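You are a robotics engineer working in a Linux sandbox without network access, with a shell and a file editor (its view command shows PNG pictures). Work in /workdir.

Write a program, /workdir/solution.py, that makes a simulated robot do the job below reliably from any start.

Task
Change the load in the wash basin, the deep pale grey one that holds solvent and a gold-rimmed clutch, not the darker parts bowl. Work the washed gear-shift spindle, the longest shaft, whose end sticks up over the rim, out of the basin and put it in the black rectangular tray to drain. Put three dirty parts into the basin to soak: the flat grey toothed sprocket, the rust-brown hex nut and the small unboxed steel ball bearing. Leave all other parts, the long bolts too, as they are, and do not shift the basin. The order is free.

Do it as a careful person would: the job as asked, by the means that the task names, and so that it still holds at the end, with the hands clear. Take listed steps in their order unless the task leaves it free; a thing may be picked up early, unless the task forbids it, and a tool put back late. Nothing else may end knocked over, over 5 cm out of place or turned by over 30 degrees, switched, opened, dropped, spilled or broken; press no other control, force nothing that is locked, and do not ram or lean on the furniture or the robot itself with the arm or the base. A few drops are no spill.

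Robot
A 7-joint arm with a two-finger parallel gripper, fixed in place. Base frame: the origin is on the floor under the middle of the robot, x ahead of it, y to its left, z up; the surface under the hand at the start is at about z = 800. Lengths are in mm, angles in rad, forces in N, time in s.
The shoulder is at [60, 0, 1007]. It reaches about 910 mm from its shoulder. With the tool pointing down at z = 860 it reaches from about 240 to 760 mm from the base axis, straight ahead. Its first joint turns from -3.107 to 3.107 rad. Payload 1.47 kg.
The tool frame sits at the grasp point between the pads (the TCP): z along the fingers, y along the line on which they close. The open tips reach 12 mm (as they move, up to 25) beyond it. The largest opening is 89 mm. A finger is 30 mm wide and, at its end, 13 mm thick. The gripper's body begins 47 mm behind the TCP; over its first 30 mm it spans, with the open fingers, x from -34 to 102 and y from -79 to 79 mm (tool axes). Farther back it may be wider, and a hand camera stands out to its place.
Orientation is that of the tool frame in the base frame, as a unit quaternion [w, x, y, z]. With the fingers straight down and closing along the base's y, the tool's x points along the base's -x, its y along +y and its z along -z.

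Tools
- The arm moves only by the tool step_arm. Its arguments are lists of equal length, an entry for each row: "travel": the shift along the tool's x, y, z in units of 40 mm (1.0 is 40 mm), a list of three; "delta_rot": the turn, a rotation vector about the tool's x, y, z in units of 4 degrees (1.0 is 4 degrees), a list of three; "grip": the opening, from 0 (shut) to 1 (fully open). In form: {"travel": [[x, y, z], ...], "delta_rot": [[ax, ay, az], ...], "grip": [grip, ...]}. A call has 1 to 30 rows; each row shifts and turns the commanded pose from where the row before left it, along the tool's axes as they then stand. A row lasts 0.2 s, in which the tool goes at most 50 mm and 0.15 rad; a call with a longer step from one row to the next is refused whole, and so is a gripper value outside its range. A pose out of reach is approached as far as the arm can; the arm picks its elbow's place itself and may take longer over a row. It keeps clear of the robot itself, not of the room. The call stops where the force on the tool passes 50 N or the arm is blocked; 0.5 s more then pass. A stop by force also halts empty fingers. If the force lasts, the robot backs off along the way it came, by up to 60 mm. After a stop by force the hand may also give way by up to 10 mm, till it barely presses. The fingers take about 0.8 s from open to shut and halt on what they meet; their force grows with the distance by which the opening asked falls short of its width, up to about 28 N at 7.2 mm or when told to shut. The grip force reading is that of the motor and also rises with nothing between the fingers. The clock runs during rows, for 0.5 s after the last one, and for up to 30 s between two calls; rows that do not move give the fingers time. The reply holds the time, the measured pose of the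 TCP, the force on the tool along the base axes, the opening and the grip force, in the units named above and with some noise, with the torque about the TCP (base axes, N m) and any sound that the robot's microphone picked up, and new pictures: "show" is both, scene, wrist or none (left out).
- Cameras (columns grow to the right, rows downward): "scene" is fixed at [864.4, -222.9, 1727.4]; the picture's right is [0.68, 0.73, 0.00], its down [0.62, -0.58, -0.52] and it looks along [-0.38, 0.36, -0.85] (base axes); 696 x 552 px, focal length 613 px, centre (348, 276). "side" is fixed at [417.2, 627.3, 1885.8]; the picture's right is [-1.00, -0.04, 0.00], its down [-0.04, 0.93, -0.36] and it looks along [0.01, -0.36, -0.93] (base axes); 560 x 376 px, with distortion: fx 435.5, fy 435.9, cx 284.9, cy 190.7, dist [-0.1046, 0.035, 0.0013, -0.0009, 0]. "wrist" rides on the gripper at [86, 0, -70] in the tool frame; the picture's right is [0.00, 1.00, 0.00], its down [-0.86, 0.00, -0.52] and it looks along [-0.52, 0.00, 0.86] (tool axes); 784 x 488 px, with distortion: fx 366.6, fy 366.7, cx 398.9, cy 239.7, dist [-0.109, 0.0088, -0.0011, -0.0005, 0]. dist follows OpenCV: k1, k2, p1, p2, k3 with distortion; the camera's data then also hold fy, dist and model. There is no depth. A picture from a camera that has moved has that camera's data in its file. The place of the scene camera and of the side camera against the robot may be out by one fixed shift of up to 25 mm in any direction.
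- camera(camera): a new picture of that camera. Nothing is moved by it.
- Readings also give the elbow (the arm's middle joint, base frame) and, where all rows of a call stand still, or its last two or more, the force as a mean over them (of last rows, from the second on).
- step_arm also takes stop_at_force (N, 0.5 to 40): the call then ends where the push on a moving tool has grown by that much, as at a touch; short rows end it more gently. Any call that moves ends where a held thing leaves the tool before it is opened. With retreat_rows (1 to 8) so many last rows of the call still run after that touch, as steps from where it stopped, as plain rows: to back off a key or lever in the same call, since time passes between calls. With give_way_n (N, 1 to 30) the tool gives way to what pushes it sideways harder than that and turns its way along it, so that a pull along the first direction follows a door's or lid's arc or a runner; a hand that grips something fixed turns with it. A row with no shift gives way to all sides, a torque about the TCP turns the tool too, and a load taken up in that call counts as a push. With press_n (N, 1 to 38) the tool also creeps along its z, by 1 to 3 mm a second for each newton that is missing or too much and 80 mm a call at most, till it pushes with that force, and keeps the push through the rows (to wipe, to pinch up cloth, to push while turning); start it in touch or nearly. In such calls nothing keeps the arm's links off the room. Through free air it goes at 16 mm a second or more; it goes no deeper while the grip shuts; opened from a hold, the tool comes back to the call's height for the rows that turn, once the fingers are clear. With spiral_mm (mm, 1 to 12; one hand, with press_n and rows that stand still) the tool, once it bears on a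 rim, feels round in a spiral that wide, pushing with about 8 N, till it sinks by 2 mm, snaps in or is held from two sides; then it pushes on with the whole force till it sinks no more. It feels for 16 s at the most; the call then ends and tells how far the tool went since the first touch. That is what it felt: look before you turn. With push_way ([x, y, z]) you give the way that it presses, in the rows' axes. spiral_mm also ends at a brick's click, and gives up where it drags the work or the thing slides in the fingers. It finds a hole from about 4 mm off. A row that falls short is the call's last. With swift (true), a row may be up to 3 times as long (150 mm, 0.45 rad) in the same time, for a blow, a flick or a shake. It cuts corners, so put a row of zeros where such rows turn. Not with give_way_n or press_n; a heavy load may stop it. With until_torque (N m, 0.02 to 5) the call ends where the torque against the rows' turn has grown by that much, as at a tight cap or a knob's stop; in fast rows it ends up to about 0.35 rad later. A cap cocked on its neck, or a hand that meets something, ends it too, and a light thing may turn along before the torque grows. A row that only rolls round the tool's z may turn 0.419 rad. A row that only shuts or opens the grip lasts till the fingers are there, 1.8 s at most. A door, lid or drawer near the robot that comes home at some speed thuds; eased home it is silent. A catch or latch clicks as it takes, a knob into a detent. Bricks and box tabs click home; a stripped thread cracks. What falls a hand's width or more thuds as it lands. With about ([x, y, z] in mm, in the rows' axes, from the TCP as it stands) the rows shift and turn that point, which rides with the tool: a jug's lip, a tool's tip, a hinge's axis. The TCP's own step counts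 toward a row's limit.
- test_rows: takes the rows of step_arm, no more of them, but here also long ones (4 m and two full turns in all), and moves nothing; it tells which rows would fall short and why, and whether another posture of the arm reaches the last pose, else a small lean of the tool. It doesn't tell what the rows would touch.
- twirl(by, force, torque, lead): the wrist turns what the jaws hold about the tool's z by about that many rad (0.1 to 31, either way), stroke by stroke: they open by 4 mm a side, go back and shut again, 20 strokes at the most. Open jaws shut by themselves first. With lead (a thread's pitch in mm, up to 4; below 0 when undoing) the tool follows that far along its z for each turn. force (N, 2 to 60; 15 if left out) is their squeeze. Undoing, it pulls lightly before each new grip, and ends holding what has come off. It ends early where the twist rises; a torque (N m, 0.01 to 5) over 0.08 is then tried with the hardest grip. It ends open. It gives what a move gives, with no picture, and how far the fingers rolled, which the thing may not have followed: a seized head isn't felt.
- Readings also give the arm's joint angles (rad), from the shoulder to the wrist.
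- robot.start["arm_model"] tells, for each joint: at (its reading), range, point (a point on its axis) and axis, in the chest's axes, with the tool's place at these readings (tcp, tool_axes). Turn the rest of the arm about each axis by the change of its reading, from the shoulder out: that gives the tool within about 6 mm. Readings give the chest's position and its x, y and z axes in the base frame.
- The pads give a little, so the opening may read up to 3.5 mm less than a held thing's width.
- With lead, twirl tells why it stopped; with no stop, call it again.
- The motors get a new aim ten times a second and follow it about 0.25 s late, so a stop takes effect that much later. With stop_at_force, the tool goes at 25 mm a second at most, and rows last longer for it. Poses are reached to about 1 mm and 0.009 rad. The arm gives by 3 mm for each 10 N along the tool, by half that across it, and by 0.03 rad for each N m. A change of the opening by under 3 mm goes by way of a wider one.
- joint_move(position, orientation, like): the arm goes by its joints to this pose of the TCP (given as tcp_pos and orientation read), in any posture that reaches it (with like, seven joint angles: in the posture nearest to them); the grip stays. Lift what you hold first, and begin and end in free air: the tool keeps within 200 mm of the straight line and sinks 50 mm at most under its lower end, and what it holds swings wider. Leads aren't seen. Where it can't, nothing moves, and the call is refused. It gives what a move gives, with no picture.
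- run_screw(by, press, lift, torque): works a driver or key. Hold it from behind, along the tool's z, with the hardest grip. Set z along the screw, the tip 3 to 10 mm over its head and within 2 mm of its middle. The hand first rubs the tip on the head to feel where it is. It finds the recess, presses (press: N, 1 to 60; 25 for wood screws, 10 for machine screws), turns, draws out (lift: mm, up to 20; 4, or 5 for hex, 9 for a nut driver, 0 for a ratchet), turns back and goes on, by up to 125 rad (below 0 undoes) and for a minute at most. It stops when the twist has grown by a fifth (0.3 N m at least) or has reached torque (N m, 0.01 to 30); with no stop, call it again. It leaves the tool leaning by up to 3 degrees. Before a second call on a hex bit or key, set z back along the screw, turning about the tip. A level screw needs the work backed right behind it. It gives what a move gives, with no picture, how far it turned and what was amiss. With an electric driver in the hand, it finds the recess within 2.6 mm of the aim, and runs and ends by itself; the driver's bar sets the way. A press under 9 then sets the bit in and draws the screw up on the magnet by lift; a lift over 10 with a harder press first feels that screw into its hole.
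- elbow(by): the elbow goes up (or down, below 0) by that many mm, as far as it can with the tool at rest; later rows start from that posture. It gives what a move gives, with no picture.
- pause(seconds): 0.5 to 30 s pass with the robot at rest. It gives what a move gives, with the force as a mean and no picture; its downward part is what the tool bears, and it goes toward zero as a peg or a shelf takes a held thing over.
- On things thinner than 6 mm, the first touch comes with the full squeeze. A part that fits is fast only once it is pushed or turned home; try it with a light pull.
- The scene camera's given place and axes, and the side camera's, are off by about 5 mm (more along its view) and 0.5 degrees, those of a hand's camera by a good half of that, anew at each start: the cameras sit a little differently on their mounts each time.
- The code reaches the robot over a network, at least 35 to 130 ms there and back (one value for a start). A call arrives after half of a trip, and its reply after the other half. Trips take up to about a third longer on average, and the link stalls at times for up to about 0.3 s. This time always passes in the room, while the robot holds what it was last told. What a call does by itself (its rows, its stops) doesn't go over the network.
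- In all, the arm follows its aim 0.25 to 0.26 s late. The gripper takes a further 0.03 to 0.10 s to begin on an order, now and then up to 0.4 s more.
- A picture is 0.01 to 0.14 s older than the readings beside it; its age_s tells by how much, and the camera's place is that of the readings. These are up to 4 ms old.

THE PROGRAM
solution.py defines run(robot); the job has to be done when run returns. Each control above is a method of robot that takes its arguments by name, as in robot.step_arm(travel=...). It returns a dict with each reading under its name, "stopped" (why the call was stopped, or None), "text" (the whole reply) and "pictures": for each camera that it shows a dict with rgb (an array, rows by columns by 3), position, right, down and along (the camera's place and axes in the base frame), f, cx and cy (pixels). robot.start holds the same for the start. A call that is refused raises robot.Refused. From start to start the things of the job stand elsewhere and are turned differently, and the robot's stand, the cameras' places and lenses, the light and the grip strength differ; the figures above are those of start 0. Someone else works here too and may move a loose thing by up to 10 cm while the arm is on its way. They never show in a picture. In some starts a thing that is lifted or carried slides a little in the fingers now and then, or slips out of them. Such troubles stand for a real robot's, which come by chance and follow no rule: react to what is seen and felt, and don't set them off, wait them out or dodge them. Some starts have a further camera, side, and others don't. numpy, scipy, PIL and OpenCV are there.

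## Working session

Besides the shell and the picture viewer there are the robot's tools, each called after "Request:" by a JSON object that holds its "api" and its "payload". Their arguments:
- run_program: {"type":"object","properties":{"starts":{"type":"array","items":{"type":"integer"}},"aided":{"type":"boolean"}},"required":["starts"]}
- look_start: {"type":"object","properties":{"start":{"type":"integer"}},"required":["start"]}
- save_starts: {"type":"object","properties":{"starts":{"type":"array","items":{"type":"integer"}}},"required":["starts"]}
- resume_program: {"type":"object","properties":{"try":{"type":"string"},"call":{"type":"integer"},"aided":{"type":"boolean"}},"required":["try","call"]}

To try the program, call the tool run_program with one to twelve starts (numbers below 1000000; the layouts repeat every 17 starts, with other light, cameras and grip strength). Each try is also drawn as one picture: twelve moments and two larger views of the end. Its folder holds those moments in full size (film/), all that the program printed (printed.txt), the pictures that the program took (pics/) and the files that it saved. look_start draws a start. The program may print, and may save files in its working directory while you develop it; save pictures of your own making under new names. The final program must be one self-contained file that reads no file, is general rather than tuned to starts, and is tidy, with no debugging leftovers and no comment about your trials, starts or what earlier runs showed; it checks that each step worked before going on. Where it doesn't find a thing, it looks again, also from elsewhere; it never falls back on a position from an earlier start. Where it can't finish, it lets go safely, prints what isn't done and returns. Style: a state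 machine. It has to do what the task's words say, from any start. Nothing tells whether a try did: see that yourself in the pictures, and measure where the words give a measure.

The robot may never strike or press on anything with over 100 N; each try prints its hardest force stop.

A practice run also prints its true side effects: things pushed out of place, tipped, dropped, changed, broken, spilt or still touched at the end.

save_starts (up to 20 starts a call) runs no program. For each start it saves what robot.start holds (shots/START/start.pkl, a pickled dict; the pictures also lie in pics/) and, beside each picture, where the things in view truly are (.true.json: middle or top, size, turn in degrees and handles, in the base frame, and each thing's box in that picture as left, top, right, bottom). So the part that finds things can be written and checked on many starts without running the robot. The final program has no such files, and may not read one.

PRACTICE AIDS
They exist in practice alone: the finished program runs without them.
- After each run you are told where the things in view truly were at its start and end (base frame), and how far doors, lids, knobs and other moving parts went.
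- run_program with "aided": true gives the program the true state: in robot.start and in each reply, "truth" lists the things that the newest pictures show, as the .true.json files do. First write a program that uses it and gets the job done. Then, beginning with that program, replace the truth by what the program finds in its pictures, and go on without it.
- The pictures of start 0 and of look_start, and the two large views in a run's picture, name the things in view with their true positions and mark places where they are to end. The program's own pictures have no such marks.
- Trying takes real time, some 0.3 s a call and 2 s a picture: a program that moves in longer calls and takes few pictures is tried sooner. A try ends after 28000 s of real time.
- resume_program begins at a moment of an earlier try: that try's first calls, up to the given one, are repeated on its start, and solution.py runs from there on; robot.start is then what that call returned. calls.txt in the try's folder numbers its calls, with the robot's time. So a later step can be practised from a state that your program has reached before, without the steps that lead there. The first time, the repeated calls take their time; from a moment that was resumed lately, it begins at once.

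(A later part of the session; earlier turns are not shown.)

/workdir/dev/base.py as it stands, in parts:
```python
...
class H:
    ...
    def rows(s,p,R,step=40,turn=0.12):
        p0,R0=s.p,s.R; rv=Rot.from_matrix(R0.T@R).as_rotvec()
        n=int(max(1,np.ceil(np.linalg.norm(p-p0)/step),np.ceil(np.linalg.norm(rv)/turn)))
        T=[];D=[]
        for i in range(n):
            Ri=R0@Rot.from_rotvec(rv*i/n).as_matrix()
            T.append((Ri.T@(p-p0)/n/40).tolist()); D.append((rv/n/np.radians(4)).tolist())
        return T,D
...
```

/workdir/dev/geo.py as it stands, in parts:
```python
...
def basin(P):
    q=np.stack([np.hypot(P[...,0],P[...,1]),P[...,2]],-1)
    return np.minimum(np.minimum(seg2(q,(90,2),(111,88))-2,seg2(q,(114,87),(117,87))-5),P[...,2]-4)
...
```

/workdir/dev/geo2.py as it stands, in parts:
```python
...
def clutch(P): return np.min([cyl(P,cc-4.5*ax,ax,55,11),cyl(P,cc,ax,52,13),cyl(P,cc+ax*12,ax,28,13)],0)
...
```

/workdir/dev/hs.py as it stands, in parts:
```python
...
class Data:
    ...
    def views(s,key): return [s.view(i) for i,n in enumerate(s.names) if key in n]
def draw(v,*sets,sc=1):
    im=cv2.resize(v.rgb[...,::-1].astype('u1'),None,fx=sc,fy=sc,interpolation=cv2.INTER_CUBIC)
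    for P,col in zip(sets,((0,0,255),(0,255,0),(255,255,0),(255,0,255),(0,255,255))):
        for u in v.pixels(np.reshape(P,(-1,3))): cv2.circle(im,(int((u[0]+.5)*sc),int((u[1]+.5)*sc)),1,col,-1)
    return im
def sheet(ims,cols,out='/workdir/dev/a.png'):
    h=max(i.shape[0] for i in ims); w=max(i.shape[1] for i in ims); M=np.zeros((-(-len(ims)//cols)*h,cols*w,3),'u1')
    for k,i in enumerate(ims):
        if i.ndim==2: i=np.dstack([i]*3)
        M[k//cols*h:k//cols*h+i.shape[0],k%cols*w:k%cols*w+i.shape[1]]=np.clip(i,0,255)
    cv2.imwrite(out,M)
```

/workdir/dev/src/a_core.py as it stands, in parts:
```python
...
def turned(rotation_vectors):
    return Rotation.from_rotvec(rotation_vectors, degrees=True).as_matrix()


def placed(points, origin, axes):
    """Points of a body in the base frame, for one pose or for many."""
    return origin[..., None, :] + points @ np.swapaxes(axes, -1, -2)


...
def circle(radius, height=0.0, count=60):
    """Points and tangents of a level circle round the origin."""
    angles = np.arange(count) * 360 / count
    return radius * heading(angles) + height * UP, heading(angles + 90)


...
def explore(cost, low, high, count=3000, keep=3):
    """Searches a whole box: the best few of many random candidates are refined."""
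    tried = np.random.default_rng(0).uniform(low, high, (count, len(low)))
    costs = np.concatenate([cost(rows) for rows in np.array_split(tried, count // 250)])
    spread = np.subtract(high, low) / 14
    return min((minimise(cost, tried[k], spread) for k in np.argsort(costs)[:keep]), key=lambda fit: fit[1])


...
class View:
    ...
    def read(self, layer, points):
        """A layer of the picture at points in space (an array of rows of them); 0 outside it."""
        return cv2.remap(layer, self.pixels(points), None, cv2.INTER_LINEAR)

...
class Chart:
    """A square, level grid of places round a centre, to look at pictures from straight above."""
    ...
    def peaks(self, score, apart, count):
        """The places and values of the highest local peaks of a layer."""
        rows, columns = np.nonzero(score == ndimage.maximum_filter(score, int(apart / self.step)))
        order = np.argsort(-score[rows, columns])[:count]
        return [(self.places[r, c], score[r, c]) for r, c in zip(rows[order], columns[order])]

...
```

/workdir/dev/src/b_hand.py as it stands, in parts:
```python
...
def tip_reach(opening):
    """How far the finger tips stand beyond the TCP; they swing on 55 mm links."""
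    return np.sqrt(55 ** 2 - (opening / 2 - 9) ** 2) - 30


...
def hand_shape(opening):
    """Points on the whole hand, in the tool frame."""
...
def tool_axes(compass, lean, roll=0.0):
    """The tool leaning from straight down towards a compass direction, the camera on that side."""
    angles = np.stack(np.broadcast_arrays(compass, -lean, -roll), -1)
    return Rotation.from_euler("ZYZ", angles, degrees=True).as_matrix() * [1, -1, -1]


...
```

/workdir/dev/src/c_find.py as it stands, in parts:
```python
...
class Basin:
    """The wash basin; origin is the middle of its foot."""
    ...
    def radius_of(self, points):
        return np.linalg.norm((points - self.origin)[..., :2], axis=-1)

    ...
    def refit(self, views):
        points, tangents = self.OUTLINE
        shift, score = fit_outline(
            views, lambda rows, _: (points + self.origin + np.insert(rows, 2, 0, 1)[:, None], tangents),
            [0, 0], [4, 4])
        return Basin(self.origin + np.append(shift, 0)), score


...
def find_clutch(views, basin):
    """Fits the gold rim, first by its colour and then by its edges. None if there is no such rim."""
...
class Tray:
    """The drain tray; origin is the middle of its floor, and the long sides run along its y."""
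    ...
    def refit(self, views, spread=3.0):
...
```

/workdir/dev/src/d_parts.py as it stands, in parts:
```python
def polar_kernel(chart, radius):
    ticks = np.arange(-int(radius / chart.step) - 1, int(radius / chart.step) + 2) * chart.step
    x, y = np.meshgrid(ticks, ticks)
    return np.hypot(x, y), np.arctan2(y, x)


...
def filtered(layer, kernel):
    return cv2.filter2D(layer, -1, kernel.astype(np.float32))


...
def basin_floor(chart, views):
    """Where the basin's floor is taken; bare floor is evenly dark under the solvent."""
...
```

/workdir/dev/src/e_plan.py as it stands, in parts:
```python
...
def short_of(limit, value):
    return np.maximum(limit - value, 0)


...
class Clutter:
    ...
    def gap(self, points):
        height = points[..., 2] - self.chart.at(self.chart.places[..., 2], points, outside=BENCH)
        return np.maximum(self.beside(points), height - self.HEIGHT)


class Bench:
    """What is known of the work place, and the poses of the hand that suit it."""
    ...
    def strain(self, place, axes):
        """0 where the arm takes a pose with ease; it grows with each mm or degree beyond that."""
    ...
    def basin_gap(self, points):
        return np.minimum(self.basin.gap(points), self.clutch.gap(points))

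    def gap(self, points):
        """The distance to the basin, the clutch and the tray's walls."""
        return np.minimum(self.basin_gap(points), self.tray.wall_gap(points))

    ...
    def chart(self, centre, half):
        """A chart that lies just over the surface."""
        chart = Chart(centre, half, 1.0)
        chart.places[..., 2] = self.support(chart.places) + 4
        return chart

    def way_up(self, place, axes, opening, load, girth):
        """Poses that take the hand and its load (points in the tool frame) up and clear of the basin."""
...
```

```bash
cd /workdir; cat dev/src/e_plan.py; cat dev/hs.py; cat dev/t10.py
```

```text
# ---------------------------------------------------------------- planning

def short_of(limit, value):
    return np.maximum(limit - value, 0)


def bearing_of(vector):
    return np.degrees(np.arctan2(vector[..., 1], vector[..., 0]))


class Clutter:
    """The distance to low things that lie on a chart's surface."""
    HEIGHT = 14.0

    def __init__(self, chart, taken):
        self.chart = chart
        self.distance = (ndimage.distance_transform_edt(~taken) - ndimage.distance_transform_edt(taken)) * chart.step

    def beside(self, points):
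        return self.chart.at(self.distance, points, outside=50.0)

    def gap(self, points):
        height = points[..., 2] - self.chart.at(self.chart.places[..., 2], points, outside=BENCH)
        return np.maximum(self.beside(points), height - self.HEIGHT)


class Bench:
    """What is known of the work place, and the poses of the hand that suit it."""

    def __init__(self, shoulder):
        self.shoulder = shoulder
        self.basin = self.clutch = self.tray = None

    def outward(self, place):
        return bearing_of(place - self.shoulder)

    def strain(self, place, axes):
        """0 where the arm takes a pose with ease; it grows with each mm or degree beyond that."""
        along = axes[..., 2]
        wrist = place - 247 * along - self.shoulder
        height = dot(wrist, along)
        aside = np.linalg.norm(wrist - height[..., None] * along, axis=-1) - 76
        from_column = np.linalg.norm((wrist + self.shoulder)[..., :2], axis=-1)
        twist = (bearing_of(axes[..., 0]) - self.outward(place) + 180) % 360 - 180
        return (short_of(7, 649 - np.hypot(height, aside)) + short_of(228, from_column)
                + short_of(np.abs(twist), 125))

    def basin_gap(self, points):
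        return np.minimum(self.basin.gap(points), self.clutch.gap(points))

    def gap(self, points):
        """The distance to the basin, the clutch and the tray's walls."""
        return np.minimum(self.basin_gap(points), self.tray.wall_gap(points))

    def support(self, points):
        """The height of the surface under points: the tray's floor or the bench."""
        return np.where(self.tray.section(points)[0] < 8, self.tray.on_floor(points)[..., 2], BENCH)

    def chart(self, centre, half):
        """A chart that lies just over the surface."""
        chart = Chart(centre, half, 1.0)
        chart.places[..., 2] = self.support(chart.places) + 4
        return chart

    def way_up(self, place, axes, opening, load, girth):
        """Poses that take the hand and its load (points in the tool frame) up and clear of the basin."""
        hand, path, least = hand_shape(opening), [], np.inf
        for rise in (4, 6, 9, 12, 16, 20, 20, 25, 25, 25, 25):
            before = placed(load, place, axes)[:, 2]
            if path and before.min() - girth > BENCH + Basin.HEIGHT + 25:
                break

            def poses(rows):
                return place + rows[:, :3], turned(rows[:, 3:] / 3) @ axes

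            def gaps(rows):
                return self.gap(placed(load, *poses(rows))) - girth, self.gap(placed(hand, *poses(rows))).min(1)

            def cost(rows):
                heights = placed(load, *poses(rows))[..., 2]
                of_load, of_hand = gaps(rows)
                return (0.03 * (short_of(10, of_load) ** 2).sum(1) + 0.1 * short_of(10, of_load.min(1)) ** 2
                        + 0.15 * short_of(9, of_hand) ** 2 + 2 * self.strain(*poses(rows))
                        + 3 * short_of(before.min() + rise, heights.min(1))
                        + 3 * short_of(rise / 3, (heights - before).min(1))
                        + 0.5 * (rows ** 2).sum(1) / rise)

            row, _ = minimise(cost, [0, 0, rise, 0, 0, 0], [rise / 2] * 6, 10, 70)
            least = min(least, *(gap.min() for gap in gaps(row[None])))
            place, axes = (x[0] for x in poses(row[None]))
            path.append((place, axes))
        return path, least

    def spindle_grasp(self, spindle, opening, low_things):
        """The hand's pose round the collar or the bare shaft, and the least room on the way in."""
        hand, shaft = hand_shape(opening), spindle.axes[:, 0]
        arm = spindle.bones()[Spindle.BONES[:, 2] > 12]
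        down = unit(np.cross(shaft, np.cross(shaft, UP)))
        forward = shaft * np.sign(shaft @ heading(self.outward(spindle.origin)) + 0.3)

        def poses(rows):
            along, depth, pitch, roll = rows.T
            straight_in = turned(roll[:, None] * shaft) @ down
            y = np.cross(straight_in, forward)
            z = unit(straight_in + np.tan(np.radians(pitch))[:, None] * forward)
            return spindle.origin + along[:, None] * shaft - depth[:, None] * z, np.stack([np.cross(y, z), y, z], -1)

        def room(rows):
            place, axes = poses(rows)
            points = placed(hand, place, axes)
            gaps = [self.gap(points - back * axes[:, None, :, 2]).min(1) for back in (0, 20, 50)]
            gaps.append(np.min([np.linalg.norm(points[:, :150] - bone, axis=-1) for bone in arm], 0).min(1))
            gaps.append((points[..., 2] - self.support(points)).min(1) + 7)
            if low_things:
                gaps.append(low_things.gap(points).min(1) + 5)
            return np.min(gaps, 0)

        def cost(rows):
            along, depth, pitch, roll = rows.T
            place, axes = poses(rows)
            off_seat = np.minimum(short_of(113, along) + short_of(along, 128), short_of(np.abs(along - Spindle.COLLAR), 3))
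            return (short_of(8, room(rows)) + self.strain(place, axes) + self.strain(place - 70 * axes[..., 2], axes)
                    + 0.15 * off_seat + 0.01 * np.abs(along - 113) + 0.25 * short_of(depth, 13) + short_of(12, depth)
                    + 0.03 * np.abs(pitch) + 0.01 * np.abs(roll))

        row, _ = explore(cost, [110, 12, -30, -45], [182, 20, 40, 45], 1250, 2)
        return *(x[0] for x in poses(row[None])), room(row[None])[0]

    def tray_berth(self, held, opening, low_things):
        """The hand's pose that sets the held spindle (given in the tool frame) down on bare tray floor."""
        hand, tray = hand_shape(opening), self.tray
        at_rest = np.vstack([segment((0, 0, 0), (Spindle.LENGTH, 0, 0), 8),
                             [(s, side, 0) for s in (148, 160, 170) for side in (-10, 14, 26, 38)]])

        def layout(rows):
            x, y, yaw, swing = rows.T
            level = tray.axes @ turned(yaw[:, None] * UP)
            height = (Spindle.ARM - 3) * np.cos(np.radians(swing))
            slope = np.degrees(np.arcsin((height - 9) / Spindle.COLLAR))
            axes = level @ Rotation.from_euler("YX", np.stack([-slope, 180 + swing], -1), degrees=True).as_matrix()
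            end = tray.origin + np.stack([x, y, 0 * x], -1) @ tray.axes.T - Spindle.LENGTH / 2 * level[..., 0]
            sided = level * np.stack([1 + 0 * x, np.sign(swing), 1 + 0 * x], -1)[:, None]
            tool = axes @ held.axes.T
            return placed(at_rest, end, sided), end + 11 * tray.axes[:, 2] - tool @ held.origin, tool

        def floor_cost(rows):
            prints = layout(rows)[0]
            room = np.minimum(low_things.beside(prints), -tray.section(prints)[0]) - Spindle.RADIUS
            return 2 * short_of(4, room.min(1)) + 0.3 * short_of(16, room.min(1)) + short_of(16, room).mean(1)

        def cost(rows):
            _, place, axes = layout(rows)
            points = placed(hand, place, axes)
            room = np.min([tray.wall_gap(points), tray.section(points)[1] + 3, low_things.gap(points) + 3], 0).min(1)
            swing = np.abs(rows[:, 3])
            return (floor_cost(rows) + 2 * short_of(8, room) + self.strain(place, axes)
                    + 0.15 * short_of(55, swing) + short_of(25, swing) + short_of(swing, 75))

        tried = np.random.default_rng(0).uniform([-85, -70, 0, -1], [85, 70, 360, 1], (12000, 4))
        tried[:, 3] = 45 * np.sign(tried[:, 3])
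        tried = tried[np.argsort(floor_cost(tried))[:250]]
        row, _ = min((minimise(cost, guess, [6, 6, 3, 6], 10, 70) for guess in tried[np.argsort(cost(tried))[:6]]),
                     key=lambda fit: fit[1])
        self.dbg = row, _, layout(row[None])[0]
        return tuple(x[0] for x in layout(row[None])[1:])

    def part_grasp(self, part, foot, low_things, failed):
        """The opening and the hand's pose, finger tips on the surface, round a part that stands at foot."""
        normal = self.tray.axes[:, 2] if self.support(foot) > BENCH else UP
        level = Rotation.align_vectors([normal], [UP])[0].as_matrix()
        outward = self.outward(foot)
        best = (np.inf,)
        for play in (14, 10, 7):
            opening = part.width + play
            lean, roll = (x.ravel() for x in np.meshgrid(np.arange(-18.0, 31, 3), np.arange(-90.0, 91, 7.5)))
            axes = level @ tool_axes(outward, lean, roll)
            hand = hand_shape(opening)
            tips = hand[hand[:, 2] > tip_reach(opening) - 1]
            place = foot - axes[..., 2] * tip_reach(opening)
            place -= ((placed(tips, place, axes) - foot) @ normal).min(1)[:, None] * normal
            swept = np.array([(x, side * y, tip_reach(opening)) for x in range(-15, 16, 5) for side in (1, -1)
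                              for y in np.linspace(part.width / 2 + 2, opening / 2 + 9, 4)])
            room = low_things.beside(placed(swept, place, axes))
            cost = (2 * short_of(3, room).mean(1) + 0.3 * short_of(8, room).mean(1) + 0.5 * short_of(0, room.min(1))
                    + short_of(3, self.gap(placed(hand, place, axes)).min(1)) + self.strain(place, axes)
                    + 0.3 * np.abs(lean) + 0.004 * np.abs(roll) + 0.12 * (14 - play))
            for direction in failed:
                cost += 4 * (axes[..., 1] @ direction) ** 8
            k = np.argmin(cost)
            best = min(best, (cost[k], opening, place[k], axes[k]), key=lambda plan: plan[0])
        return best[1:]

    def soaking_place(self, part, chart, taken, opening):
        """The poses that lower a held part as near as can be to bare floor of the basin."""
        hand, radius = hand_shape(opening), part.width / 2
        depth = tip_reach(part.width) + 1
        load = np.vstack([circle(radius, depth - back, 12)[0] for back in (0, part.thickness)])
        disc = np.vstack([circle(share * (radius + 2), 0, count)[0] for share, count in ((1, 20), (0.7, 12), (0.3, 5))])
        nearby = cv2.GaussianBlur(taken * (self.basin.radius_of(chart.places) < Basin.FLOOR_RADIUS), (0, 0), 14 / chart.step)
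        outward = self.outward(self.basin.origin)

        def poses(rows):
            axes = tool_axes(outward + rows[:, 3], rows[:, 4], rows[:, 5] + rows[:, 3])
            return self.basin.origin + rows[:, :3] - depth * axes[..., 2], axes

        def cost(rows):
            place, axes = poses(rows)
            points = placed(load, place, axes)
            under = self.basin.origin + (rows[:, :3] * [1, 1, 0])[:, None]
            falling = np.min([self.clutch.gap(points - share * rows[:, None, 2:3] * UP) for share in (0.3, 0.6, 0.9)], 0)
            return (0.1 * rows[:, 2] + short_of(lowest, rows[:, 2]) + 0.002 * part.width * np.abs(rows[:, 4]) / 2
                    + 8 * chart.at(taken, under + disc, 1.0).mean(1) + 6 * chart.at(nearby, under, 1.0)[:, 0]
                    + 0.5 * short_of(radius + 1, Basin.FLOOR_RADIUS - np.hypot(rows[:, 0], rows[:, 1]))
                    + short_of(3, falling.min(1)) + short_of(4, self.basin_gap(points).min(1))
                    + short_of(5.5, self.basin_gap(placed(hand, place, axes)).min(1)) + self.strain(place, axes))

        for lowest in (20, 45, 70, 110):
            row, _ = explore(cost, [-70, -70, lowest, -70, 0, -110], [70, 70, lowest + 45, 70, 45, 110], 4000, 5)
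            release = tuple(x[0] for x in poses(row[None]))
            path, room = self.way_up(*release, opening, load, 0)
            self.dbg = row, _, room
            if room > 3:
                break
        return path[::-1] + [release]
import sys,glob,pickle,time,os
for f in sorted(glob.glob('/workdir/dev/src/[a-e]_*.py')): exec(compile(open(f).read(),f,'exec'))
from an1 import pose,spose
np.set_printoptions(precision=2,suppress=True,linewidth=200)
RUNS=[f'005_start{s}' for s in (1,3,4,9,11,12,13,15)]
class Data:
    def __init__(s,run):
        s.run=run; s.F=sorted(glob.glob(f'/workdir/runs/{run}/*wrist.pkl')); s.raw=[pickle.load(open(f,'rb')) for f in s.F]
        s.names=[os.path.basename(f)[:-10] for f in s.F]
        s.off=camera_offset([(r['pictures']['wrist'],*pose(l)) for r,l in s.raw[:4]])
    def view(s,i):
        r,l=s.raw[i]; v=wrist_view(r['pictures']['wrist'],*pose(l),l['opening'],s.off); v.T={t['name']:t for t in r['truth']}; v.name=s.names[i]; return v
    def views(s,key): return [s.view(i) for i,n in enumerate(s.names) if key in n]
def draw(v,*sets,sc=1):
    im=cv2.resize(v.rgb[...,::-1].astype('u1'),None,fx=sc,fy=sc,interpolation=cv2.INTER_CUBIC)
    for P,col in zip(sets,((0,0,255),(0,255,0),(255,255,0),(255,0,255),(0,255,255))):
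        for u in v.pixels(np.reshape(P,(-1,3))): cv2.circle(im,(int((u[0]+.5)*sc),int((u[1]+.5)*sc)),1,col,-1)
    return im
def sheet(ims,cols,out='/workdir/dev/a.png'):
    h=max(i.shape[0] for i in ims); w=max(i.shape[1] for i in ims); M=np.zeros((-(-len(ims)//cols)*h,cols*w,3),'u1')
    for k,i in enumerate(ims):
        if i.ndim==2: i=np.dstack([i]*3)
        M[k//cols*h:k//cols*h+i.shape[0],k%cols*w:k%cols*w+i.shape[1]]=np.clip(i,0,255)
    cv2.imwrite(out,M)
from hs import *
ims=[]
def desc(R): return 'z',R[:,2],'x az',round(float(bearing_of(R[:,0])))
for run in ('005_start1','005_start4','005_start11','005_start12'):
    D=Data(run); bv=D.views('basin')[:3]; tv=D.views('tray'); tt=tv[0].T['drain tray']; B=Bench(np.array([60,0,1007.])); t0=time.time()
    B.basin,_=Basin(np.array(bv[0].T['wash basin']['centre'])-46*UP).refit(bv); B.clutch=find_clutch(bv,B.basin); b=B.basin.origin
    B.tray,_=Tray(np.array(tt['centre'])-22*UP,turned([0,-2,tt['yaw']-180])).refit(tv[:2])
    sp=find_spindle(bv,b,130); t1=time.time()
    p,R,room=B.spindle_grasp(sp,30,None); held=Spindle(R.T@(sp.origin-p),R.T@sp.axes); t2=time.time()
    print(run,'grasp',p-b,*desc(R),room,'collar in tool',held.point(169),held.axes[:,0],held.axes[:,2])
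    path,least=B.way_up(p,R,17,held.bones(),7); t3=time.time()
    for q,Q in path:
        P=placed(held.bones(),q,Q); print('   ',q-p,Rotation.from_matrix(Q@R.T).as_rotvec(degrees=True),'low',P[0]-b,'gap',B.gap(P).min().round(1)-7,B.gap(placed(hand_shape(17),q,Q)).min().round(1),B.strain(q,Q).round(1))
    ch=B.chart(B.tray.origin,200); tk=clutter(ch,tv[:2]); low=Clutter(ch,tk)
    q,Q=B.tray_berth(held,34,low); t4=time.time(); print('  berth',B.dbg[:2],q,*desc(Q)); ims.append(draw(tv[0],B.dbg[2],placed(held.bones(),q,Q),placed(hand_shape(34),q,Q))[:400,150:750])
    ch=Chart(b+10*UP,100,1.); tk=basin_floor(ch,bv)
    sb=placed(Spindle.BONES,sp.origin,sp.axes); 
    tk=np.minimum(tk,basin_floor(ch,D.views('basin')[3:4])); S=[]
    for part in PARTS:
        path=B.soaking_place(part,ch,tk,part.width+6); print('  ',part.name,B.dbg,len(path),path[0][0]-b)
        c=b+B.dbg[0][:3]*[1,1,0]+10*UP; tk=np.maximum(tk,np.linalg.norm(ch.places-c,axis=2)<part.width/2).astype('f4'); S.append(c+circle(part.width/2)[0])
    ims.append(draw(bv[1],*S)[:480,150:750]); ims.append(cv2.resize(tk*255,(400,400)))
    print('  time',np.diff([t0,t1,t2,t3,t4,time.time()]))
sheet(ims,3)
```

```bash
cd /workdir; cat solution.py
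```

```text
import numpy as np
from scipy.spatial.transform import Rotation as Rot
from scipy.optimize import least_squares
class Arm:
    def __init__(s, start):
        m=start['arm_model']; s.at=np.array(m['at']); s.rng=np.array(m['range'])
        o=np.array(start['chest position'])
        s.pt=np.array(m['point'])+o; s.ax=np.array(m['axis']); s.ax/=np.linalg.norm(s.ax,axis=1)[:,None]
        s.p0=np.array(m['tcp'])+o; s.R0=Rot.from_matrix(np.array(m['tool_axes']).T).as_matrix()
    def fk(s,q,pts=False):
        R=np.eye(3); t=np.zeros(3); P=[]
        Rs=Rot.from_rotvec(s.ax*(np.array(q)-s.at)[:,None]).as_matrix()
        for i in range(7):
            P.append(R@s.pt[i]+t)
            t=t+R@(s.pt[i]-Rs[i]@s.pt[i]); R=R@Rs[i]
        return (R@s.p0+t,R@s.R0,P) if pts else (R@s.p0+t,R@s.R0)
    def ik(s,p,R,q0):
        def f(q):
            a,B=s.fk(q)
            return np.r_[a-p,200*Rot.from_matrix(B@R.T).as_rotvec(),0.5*q[2]]
        r=least_squares(f,np.clip(q0,s.rng[:,0]+.03,s.rng[:,1]-.03),bounds=(s.rng[:,0]+.02,s.rng[:,1]-.02))
        return r.x,np.linalg.norm(r.fun[:6])
def tool(az,tilt,roll=0):
    # lean towards az by tilt; roll 0: camera on the far side
    R0=np.array([[1,0,0],[0,-1,0],[0,0,-1.]])
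    return Rot.from_euler('z',az).as_matrix()@Rot.from_euler('y',-tilt).as_matrix()@R0@Rot.from_euler('z',roll).as_matrix()
import cv2, pickle, json
np.set_printoptions(precision=2,suppress=True,linewidth=160)
def quat(R):
    x,y,z,w=Rot.from_matrix(R).as_quat(); return [float(w),float(x),float(y),float(z)]
class H:
    def __init__(s,robot):
        s.r=robot; s.last=robot.start; s.g=s.last['opening']/89; s.g=min(1,s.g); s.n=0
        s.arm=Arm(robot.start) if 'arm_model' in robot.start else None
    @property
    def p(s): return np.array(s.last['tcp_pos'],float)
    @property
    def R(s):
        w,x,y,z=s.last['orientation']; return Rot.from_quat([x,y,z,w]).as_matrix()
    def rows(s,p,R,step=40,turn=0.12):
        p0,R0=s.p,s.R; rv=Rot.from_matrix(R0.T@R).as_rotvec()
        n=int(max(1,np.ceil(np.linalg.norm(p-p0)/step),np.ceil(np.linalg.norm(rv)/turn)))
        T=[];D=[]
        for i in range(n):
            Ri=R0@Rot.from_rotvec(rv*i/n).as_matrix()
            T.append((Ri.T@(p-p0)/n/40).tolist()); D.append((rv/n/np.radians(4)).tolist())
        return T,D
    def move(s,p,R=None,g=None,step=40,**k):
        p=np.array(p,float); R=s.R if R is None else R
        if g is not None: s.g=g
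        T,D=s.rows(p,R,step)
        for i in range(0,len(T),30):
            s.last=s.r.step_arm(travel=T[i:i+30],delta_rot=D[i:i+30],grip=[s.g]*len(T[i:i+30]),**k)
            if s.last['stopped']: break
        s.rep('move',p,R); return s.last
    def rep(s,w,p=None,R=None):
        l=s.last
        print(w,'t',l['t'],l['tcp_pos'],'err',None if p is None else s.p-p,None if R is None else round(np.degrees(Rot.from_matrix(R.T@s.R).magnitude()),2),'F',l['wrist_force'],'T',l['ft_torque'],'op',l['opening'],l['finger_force'],l['joint angles'],l['stopped'])
    def grip(s,g):
        s.g=g; s.last=s.r.step_arm(travel=[[0,0,0]],delta_rot=[[0,0,0]],grip=[g]); s.rep('grip')
    def jm(s,p,R,like=None):
        p=np.array(p,float)
        k={} if like is None else dict(like=[float(a) for a in like])
        s.last=s.r.joint_move(position=p.tolist(),orientation=quat(R),**k); s.rep('jm',p,R)
    def test(s,p,R):
        T,D=s.rows(np.array(p,float),R,200,1)
        print('test',p,s.r.test_rows(travel=T,delta_rot=D,grip=[s.g]*len(T))['text'])
    def pic(s,cam='wrist',name=None):
        r=s.r.camera(camera=cam); s.n+=1
        pickle.dump((r,s.last),open(f'{name or s.n}_{cam}.pkl','wb')); return r
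def truth(r,name):
    for t in r['truth'] if isinstance(r['truth'],list) else r['truth']['things']:
        if t['name']==name: return t
Z=np.array([0,0,1.])
def ext(w): return 12+np.sqrt(55**2-(35.5-(89-w)/2)**2)-42
def frame(az,t,roll): return Rot.from_euler('ZYZ',[az,-t,-roll],degrees=True).as_matrix()@np.diag([1,-1,-1.])
def reach(p,z):
    c=p-247*z-np.array([60,0,1007.]); a=c@z; r=np.linalg.norm(c-a*z)
    return 649-np.hypot(a,r-76)
class G(H):
    def go(s,p,R=None,g=None,step=35,**k):
        p=np.array(p,float); R=s.cR if R is None else R
        if g is not None: s.g=g
        p0,R0=s.cp,s.cR; rv=Rot.from_matrix(R0.T@R).as_rotvec()
        n=int(max(1,np.ceil(np.linalg.norm(p-p0)/step),np.ceil(np.linalg.norm(rv)/.12)))
        T=[((R0@Rot.from_rotvec(rv*i/n).as_matrix()).T@(p-p0)/n/40).tolist() for i in range(n)]+[[0,0,0]]; D=[(rv/n/np.radians(4)).tolist()]*n+[[0,0,0]]
        s.cp,s.cR=p,R
        for i in range(0,len(T),30):
            s.last=s.r.step_arm(travel=T[i:i+30],delta_rot=D[i:i+30],grip=[s.g]*len(T[i:i+30]),**k)
            if s.last['stopped']:
                f=np.clip((s.p-p0)@(p-p0)/max(1e-6,(p-p0)@(p-p0)),0,1); s.cp=p0+f*(p-p0); s.cR=R0@Rot.from_rotvec(rv*f).as_matrix(); break
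        s.rep('go',p,R)
        for l in s.last['text'].split('\n'):
            if not l.startswith(('t:','tcp','orie','wrist','ft_','open','finger','joint','elbow','chest','stopped')): print('   TEXT',l)
        return s.last
    def eye(s,e,az=0,lean=31,name='view'):
        R=frame(az,lean,0); s.go(np.array(e,float)-R@[86,0,-70],R,g=1); s.look(name)
    def look(s,name,cam='wrist'):
        r=s.pic(cam,f'{s.n:02d}{name}')
        for t in r['truth']:
            k=t['name']
            if k in JOB:
                if k in s.th and np.abs(np.subtract(s.th[k]['centre'],t['centre'])).max()>1.5: print('   MOVED',k,s.th[k]['centre'],t['centre'],t['yaw'],t['tilt'])
                s.th[k]=t
    def c(s,k): return np.array(s.th[k]['centre'])
JOB=('gear-shift spindle','drain tray','front sprocket','wash basin','rusty nut','worn ball bearing')
def run(robot):
    h=G(robot); S=robot.start; h.th={t['name']:t for t in S['truth']}
    b=h.c('wash basin'); b[2]=800; az=np.degrees(np.arctan2(b[1],b[0]-60))
    R=frame(0,31,0); p=np.array([720,0,1280.])-R@[86,0,-70]
    q,e=h.arm.ik(p,R,[0,.3,0,2,0,1,0]); h.jm(p,R,q); h.cp,h.cR=p,R; h.look('survey')
    h.eye([400,-20,1230],0,20,'survey'); h.eye([400,330,1230],15,20,'survey'); h.eye([720,330,1280],15,31,'survey')
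    t=h.c('drain tray')
    h.eye([t[0]-10,t[1]+60,1140],0,28,'tray'); h.eye([t[0]-10,t[1]-60,1140],0,28,'tray')
    for d,ti in (((-70,70,290),35),((-25,-10,290),35),((10,-90,270),40)):
        h.eye(b+d,az,ti,'basin')
    # spindle
    u=np.array([.582,.693,.426]); u/=np.linalg.norm(u); n=np.cross(Z,u); n/=np.linalg.norm(n); up=np.cross(u,n)
    b0=h.c('gear-shift spindle')-15.5*np.array([.574,-.006,-.819])-115*u
    s,dep,pit,ro=(177,16.5,17.5,30) if b[0]>830 else (168,15,5,20)
    z0=-up*np.cos(ro/57.3)-n*np.sin(ro/57.3); y=np.cross(z0,u); z=z0*np.cos(pit/57.3)+u*np.sin(pit/57.3); R=np.c_[np.cross(y,z),y,z]
    g=b0+u*s; p=g-z*dep
    h.go(p-z*70,R,g=30/89); h.look('pre')
    h.go(p-z*25,R)
    h.go(p,R,step=5,stop_at_force=4)
    h.grip(0); h.look('gripped'); hz=np.array([u[0],u[1],0]); hz/=np.linalg.norm(hz)
    h.go(p-n*1+Z*8,R,step=2)
    h.go(p-n*8+Z*22,R,step=3); h.look('off')
    h.go(p-n*20+Z*50-hz*8,R,step=5)
    h.go(p-n*25+Z*90-hz*35,R,step=8); h.look('up')
    h.go(p-n*15+Z*120-np.array([70,10,0]),R,step=15)
    # to the tray
    ut=R.T@u; arm=R.T@np.array([.574,-.006,-.819])
    yaw=np.radians(122); U=np.array([np.cos(yaw),np.sin(yaw),0]); U[2]=U[0]*.063; U/=np.linalg.norm(U); N=np.cross(Z,U); N/=np.linalg.norm(N); UP=np.cross(U,N)
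    A=-UP*np.cos(np.radians(45))-N*np.sin(np.radians(45))
    R2=Rot.align_vectors([U,A],[ut,arm])[0].as_matrix(); print('tool z',R2[:,2])
    mid=t+[38,-28,0]; mid[2]=813+30
    p2=mid+U*(s-115)-R2[:,2]*dep
    h.go([p2[0],p2[1],980],R2); h.look('over')
    h.go(p2+Z*15,R2,step=15)
    h.go(p2-Z*25,R2,step=4,stop_at_force=2); h.look('touch')
    h.grip(34/89)
    h.go(h.p-h.R[:,2]*40+Z*20,step=10)
    h.go(h.p+Z*60); h.eye([t[0]-10,t[1]+60,1140],0,28,'tray'); h.eye([t[0]-10,t[1]-60,1140],0,28,'tray')
    for name,D,th,rel in (('front sprocket',58,7,((-33,-40),70,73.5,37,10)),('rusty nut',21,12,((62,30),66,22,44,15)),('worn ball bearing',32,9,((55,18),70,22,44,15))):
        for tries in range(3):
            c=h.c(name); yaw=0 if name!='worn ball bearing' else np.degrees(np.arctan2(c[1],c[0]-60))
            R=frame(yaw,3.6 if name!='worn ball bearing' else -5 if np.hypot(*c[:2])<245 else 0,0); z=R[:,2]
            w=D+16
            h.eye([c[0]+70,c[1]+50,1040],yaw,12,'above'); c=h.c(name); h.eye([c[0]+70,c[1]-50,1040],yaw,12,'above')
            c=h.c(name); h.go(c-z*70,R,g=w/89); h.look('close')
            c=h.c(name); floor=c+z*th/2
            h.go(floor-z*(ext(w)+8),R,step=15)
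            h.go(floor-z*(ext(w)-5),R,step=3,stop_at_force=3); print('touch at',(floor-h.p)@z-ext(w), h.last['text'].split('\n')[:2])
            h.go(h.p-z*(ext(D)-ext(w)+1.5),R)
            h.grip(0); h.go(h.p+Z*25,step=8); h.look('held')
            h.go([c[0],c[1],930],step=20)
            if h.last['opening']>D-6: break
        xy,hh,a,ti,ro=rel; R=frame(a,ti,ro); p=b+[*xy,hh]-R[:,2]*ext(D)
        h.go([600,t[1]-80,950],frame(20,20,0))
        h.go(p+[-15,0,75],R)
        h.go(p,R,step=8,stop_at_force=3)
        h.grip((D+6)/89); print(h.last['text'].split('\n')[-3:])
        h.go(p+[-15,0,75],R,step=15)
        h.go(b+(-30,0,220),frame(az,35,0)); h.eye(b+(10,-90,270),az,40,'basin')
        h.go([600,t[1]-80,1000],frame(20,20,0))
    h.eye([720,330,1280],15,31,'survey')
    print('\n'*2500)
```

View /workdir/start0/pics/000_scene.png

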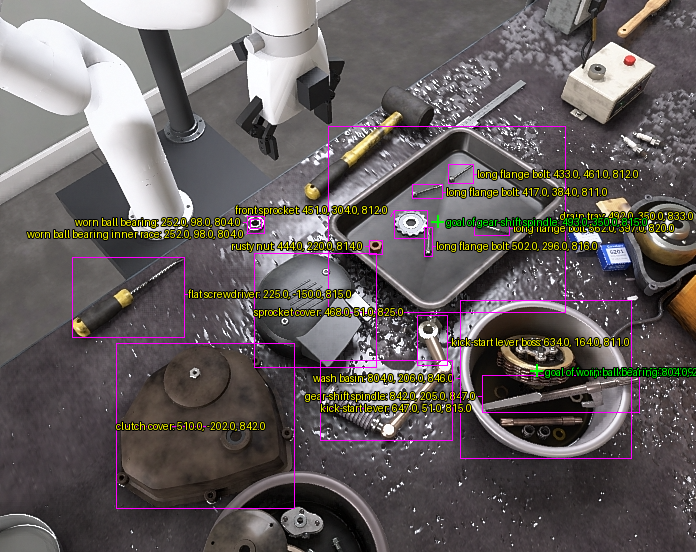

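```bash
cd /workdir/dev; ls ../runs/005_start1; cat > t11.py <<'E'
from hs import *
D=Data('005_start1'); print(D.names)
bv=D.views('basin')
print([ (k,v['centre']) for k,v in bv[0].T.items()])
sheet([draw(v,sc=2)[60:900,300:1300] for v in (bv[1],bv[-1])],2)
E
python t11.py
```

```text
00survey_wrist.pkl
01survey_wrist.pkl
02survey_wrist.pkl
03survey_wrist.pkl
04tray_wrist.pkl
05tray_wrist.pkl
06basin_wrist.pkl
07basin_wrist.pkl
08basin_wrist.pkl
09pre_wrist.pkl
10gripped_wrist.pkl
11off_wrist.pkl
12up_wrist.pkl
13over_wrist.pkl
14touch_wrist.pkl
15tray_wrist.pkl
16tray_wrist.pkl
17above_wrist.pkl
18above_wrist.pkl
19close_wrist.pkl
20held_wrist.pkl
21basin_wrist.pkl
22above_wrist.pkl
23above_wrist.pkl
24close_wrist.pkl
25held_wrist.pkl
26basin_wrist.pkl
27above_wrist.pkl
28above_wrist.pkl
29close_wrist.pkl
30held_wrist.pkl
31above_wrist.pkl
32above_wrist.pkl
33close_wrist.pkl
34held_wrist.pkl
35above_wrist.pkl
36above_wrist.pkl
37close_wrist.pkl
38held_wrist.pkl
39basin_wrist.pkl
40survey_wrist.pkl
calls.txt
film
film.png
pics
printed.txt
solution.py
['00survey', '01survey', '02survey', '03survey', '04tray', '05tray', '06basin', '07basin', '08basin', '09pre', '10gripped', '11off', '12up', '13over', '14touch', '15tray', '16tray', '17above', '18above', '19close', '20held', '21basin', '22above', '23above', '24close', '25held', '26basin', '27above', '28above', '29close', '30held', '31above', '32above', '33close', '34held', '35above', '36above', '37close', '38held', '39basin', '40survey']
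[('gear-shift spindle', [842.0, 155.0, 847.0]), ('drain tray', [492.0, 300.0, 833.0]), ('front sprocket', [451.0, 253.0, 812.0]), ('wash basin', [804.0, 155.0, 846.0]), ('rusty nut', [445.0, 169.0, 814.0]), ('worn ball bearing', [316.0, 21.0, 804.0]), ('clutch bolt', [788.0, 208.0, 862.0]), ('clutch lifter plate', [772.0, 191.0, 861.0]), ('clutch pack spring', [792.0, 204.0, 853.0]), ('clutch pack', [778.0, 185.0, 849.0]), ('drive gear', [801.0, 163.0, 821.0])]
```

View /workdir/dev/a.png

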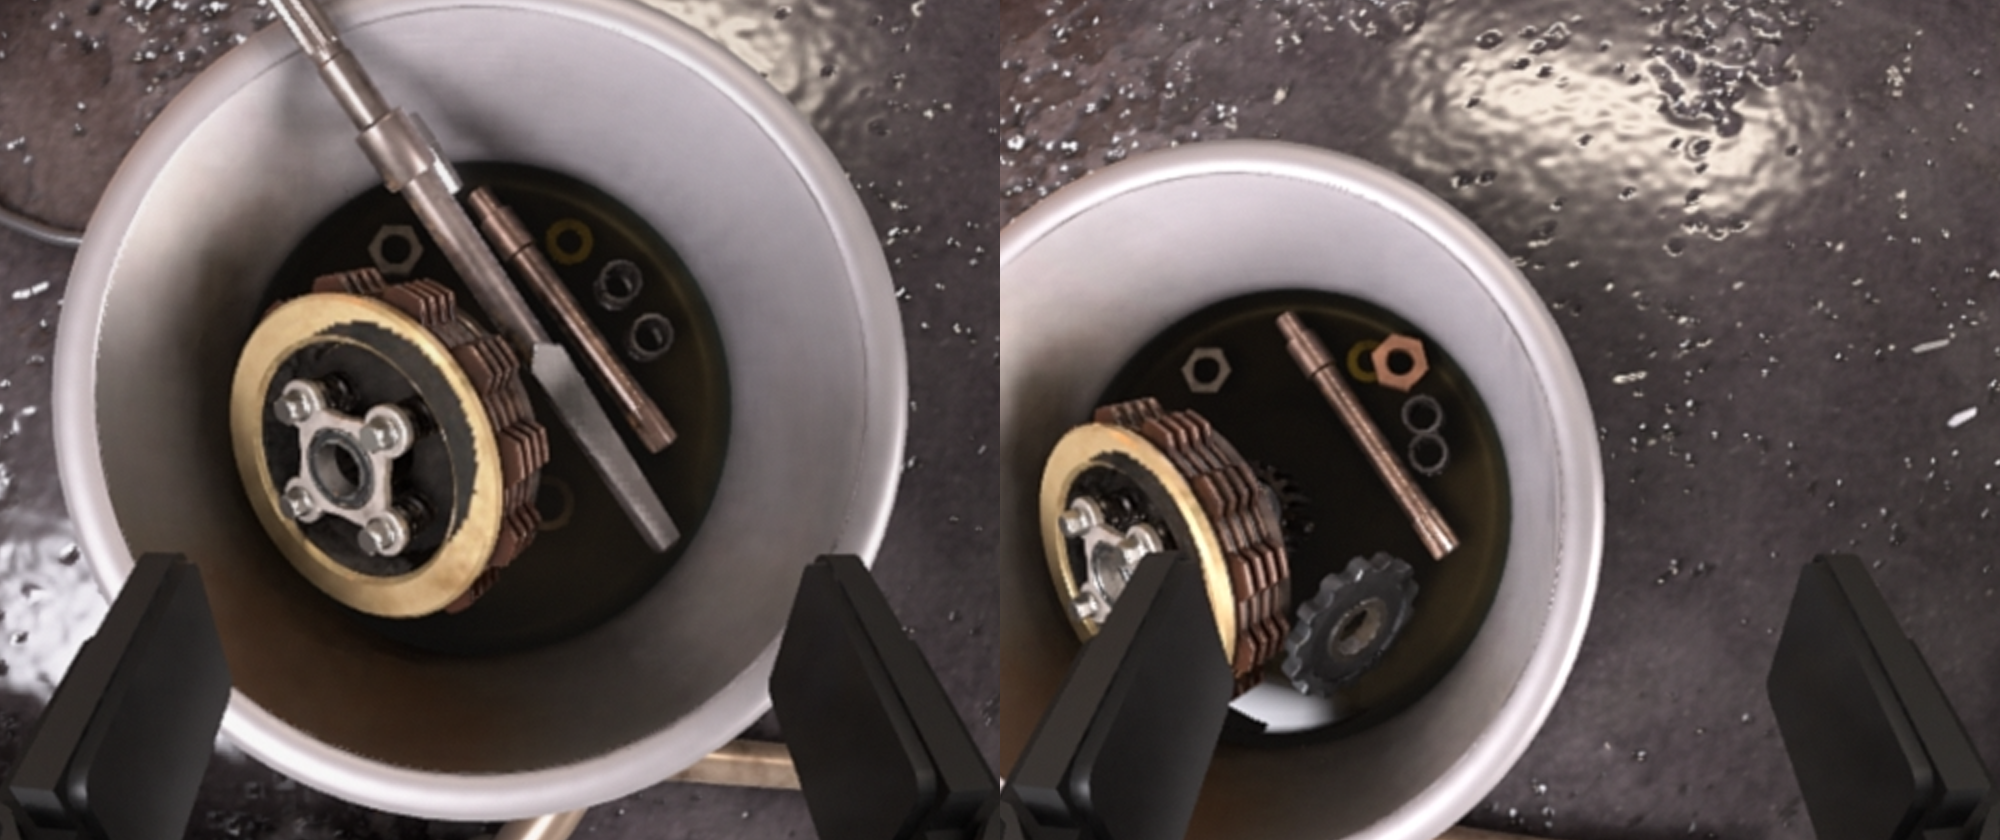

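```bash
cd /workdir/dev; python - <<'E'
s=open('src/e_plan.py').read()
i=s.index("    def soaking_place")
s=s[:i]+'''    def landing_cost(self, part, chart, taken):
        """For each place of the basin's floor, how badly a part would lie there, or land near other things."""
        under_clutch = np.min([self.clutch.gap(chart.places + rise * UP) for rise in range(0, 70, 10)], 0) < 1
        from_wall = Basin.FLOOR_RADIUS - self.basin.radius_of(chart.places)
        loose = (taken & (from_wall > 4) & ~ndimage.binary_dilation(under_clutch, iterations=6)).astype(np.float32)
        distance, _ = polar_kernel(chart, part.width / 2 + 25)
        beneath, round_about = distance < part.width / 2 + 3, np.exp(-short_of(distance, part.width / 2) / 10)
        return (30 * filtered(np.maximum(loose, under_clutch), beneath / beneath.sum())
                + 12 * filtered(loose, round_about / round_about.sum())
                + short_of(part.width / 2 - 1, from_wall))

    def soaking_path(self, part, chart, taken, opening):
        """The poses that lower a held part as near as can be to bare floor of the basin."""
        hand, radius = hand_shape(opening), part.width / 2
        depth = tip_reach(part.width) + 1
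        load = np.vstack([circle(radius, depth - back, 12)[0] for back in (0, part.thickness)])
        landing = self.landing_cost(part, chart, taken)
        outward = self.outward(self.basin.origin)

        def poses(rows):
            axes = tool_axes(outward + rows[:, 3], rows[:, 4], rows[:, 5] + rows[:, 3])
            return self.basin.origin + rows[:, :3] - depth * axes[..., 2], axes

        def cost(rows):
            place, axes = poses(rows)
            points = placed(load, place, axes)
            return (chart.at(landing, (self.basin.origin + rows[:, :3])[None], 50.0)[0]
                    + 0.1 * rows[:, 2] + short_of(lowest, points[..., 2].min(1) - self.basin.origin[2])
                    + 0.001 * part.width * np.abs(rows[:, 4]) + 0.003 * np.abs(rows[:, 5])
                    + short_of(4, self.basin_gap(points).min(1))
                    + short_of(5.5, self.basin_gap(placed(hand, place, axes)).min(1)) + self.strain(place, axes))

        spots = [(place - self.basin.origin)[:2] for place, _ in chart.peaks(-landing, 25, 3)]
        for lowest in (12, 35, 60, 100):
            row, _ = min((explore(cost, [*(spot - 10), lowest, -60, 0, -100], [*(spot + 10), lowest + 70, 60, 50, 100],
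                                  1000, 2) for spot in spots), key=lambda fit: fit[1])
            release = tuple(x[0] for x in poses(row[None]))
            path, room = self.way_up(*release, opening, load, 0)
            self.dbg = row, _, room, np.array(spots).round().tolist()
            if room > 3:
                break
        return path[::-1] + [release]
'''
open('src/e_plan.py','w').write(s)
E
cat > t12.py <<'E'
from hs import *
ims=[]
for run in ('005_start1','005_start4','005_start11','005_start12'):
    D=Data(run); bv=D.views('basin')[:3]; tv=D.views('tray'); tt=tv[0].T['drain tray']; B=Bench(np.array([60,0,1007.])); t0=time.time()
    B.basin,_=Basin(np.array(bv[0].T['wash basin']['centre'])-46*UP).refit(bv); B.clutch=find_clutch(bv,B.basin); b=B.basin.origin
    B.tray=Tray(np.array(tt['centre'])-22*UP,turned([0,-2,tt['yaw']-180]))
    ch=Chart(b+10*UP,100,1.); tk=basin_floor(ch,bv)
    tk=np.minimum(tk,basin_floor(ch,D.views('basin')[3:4])); S=[]; print(run,b)
    L=B.landing_cost(PARTS[0],ch,tk)
    for part in PARTS:
        t0=time.time()
        path=B.soaking_path(part,ch,tk,part.width+6); print('  ',part.name,B.dbg,len(path),path[0][0]-b,round(time.time()-t0,1))
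        c=b+B.dbg[0][:3]*[1,1,0]+10*UP; tk=np.maximum(tk,np.linalg.norm(ch.places-c,axis=2)<part.width/2); S.append(c+circle(part.width/2)[0])
    ims.append(draw(bv[1],*S)[30:430,180:620]); ims.append(cv2.resize(tk*np.float32(255),(400,400)));ims.append(cv2.resize(L*12,(400,400)))
sheet(ims,3)
E
python t12.py
```

```text
005_start1 [803.52 155.03 800.  ]
   sprocket (array([-25.96, -53.98,  37.52,  37.03,   3.99, -57.28]), 8.666993485455203, np.float64(3.3507453536492844), [[-30.0, -52.0], [48.0, 36.0], [58.0, 15.0]]) 8 [-28.54 -66.03 147.61] 7.3
   hex nut (array([ 23.  , -73.47,  41.75, -56.03,  22.28, -86.49]), 7.4034306837845305, np.float64(7.695129862745137), [[-72.0, -31.0], [42.0, 16.0], [23.0, -75.0]]) 8 [ 11.51 -67.74 152.73] 7.3
   ball bearing (array([50.76, 18.01, 55.92, 31.85, 28.15, 19.88]), 10.140085205211909, np.float64(6.71391858937795), [[46.0, 17.0], [-68.0, -30.0], [13.0, -24.0]]) 8 [ 41.62   8.74 165.4 ] 6.1
005_start4 [803.1  255.65 800.  ]
   sprocket (array([-27.84, -52.96,  65.22,  58.42,  21.14, -51.71]), 11.807272896928696, np.float64(7.767851305204488), [[-30.0, -52.0], [48.0, 36.0], [58.0, 15.0]]) 7 [-31.72 -62.26 152.17] 7.3
   hex nut (array([-69.61, -32.15,  65.33,   0.71,   2.17, -20.16]), 7.674250469988444, np.float64(7.052371891197401), [[-72.0, -31.0], [42.0, 16.0], [23.0, -75.0]]) 7 [-75.27 -34.89 158.54] 7.3
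   ball bearing (array([49.95, 18.27, 46.81, 31.82, 35.8 , 37.09]), 9.579723188036871, np.float64(6.321520309391412), [[46.0, 18.0], [24.0, -73.0], [12.0, -25.0]]) 8 [ 42.31   1.05 154.5 ] 7.5
005_start11 [853.36 204.71 800.  ]
   sprocket (array([-27.89, -52.  ,  69.66,  38.75,  27.82, -41.72]), 13.460704556718513, np.float64(8.00326070439611), [[-30.0, -52.0], [48.0, 36.0], [58.0, 15.0]]) 7 [-34.57 -60.54 155.4 ] 7.0
   hex nut (array([-69.4 , -35.  ,  72.24, -33.12,  13.21,  -8.39]), 8.818707077267009, np.float64(8.774511864172075), [[-71.0, -32.0], [41.0, 14.0], [23.0, -75.0]]) 7 [-76.55 -33.35 164.52] 7.0
   ball bearing (array([48.06, 18.01, 73.24, 16.63, 41.74, 21.5 ]), 11.48832756282646, np.float64(7.99536370569146), [[46.0, 17.0], [13.0, -25.0], [34.0, 66.0]]) 7 [ 32.29   8.65 159.17] 7.3
005_start12 [802.11 203.92 800.  ]
   sprocket (array([-26.04, -54.  ,  63.61,  55.01,  18.53, -55.35]), 11.913601942977067, np.float64(7.190165456255215), [[-30.0, -52.0], [48.0, 36.0], [58.0, 15.0]]) 7 [-28.77 -62.19 150.38] 7.3
   hex nut (array([-70.74, -30.99,  66.54,  70.44,   4.84, -16.  ]), 7.572294436316646, np.float64(7.958110074909014), [[-72.0, -31.0], [42.0, 15.0], [26.0, -74.0]]) 7 [-71.18 -33.75 159.34] 7.2
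   ball bearing (array([49.  , 18.03, 69.83, 10.6 , 26.39, 15.25]), 10.646217599370617, np.float64(7.57475961906777), [[46.0, 17.0], [13.0, -25.0], [24.0, -75.0]]) 7 [ 37.36  11.53 159.79] 7.0
```

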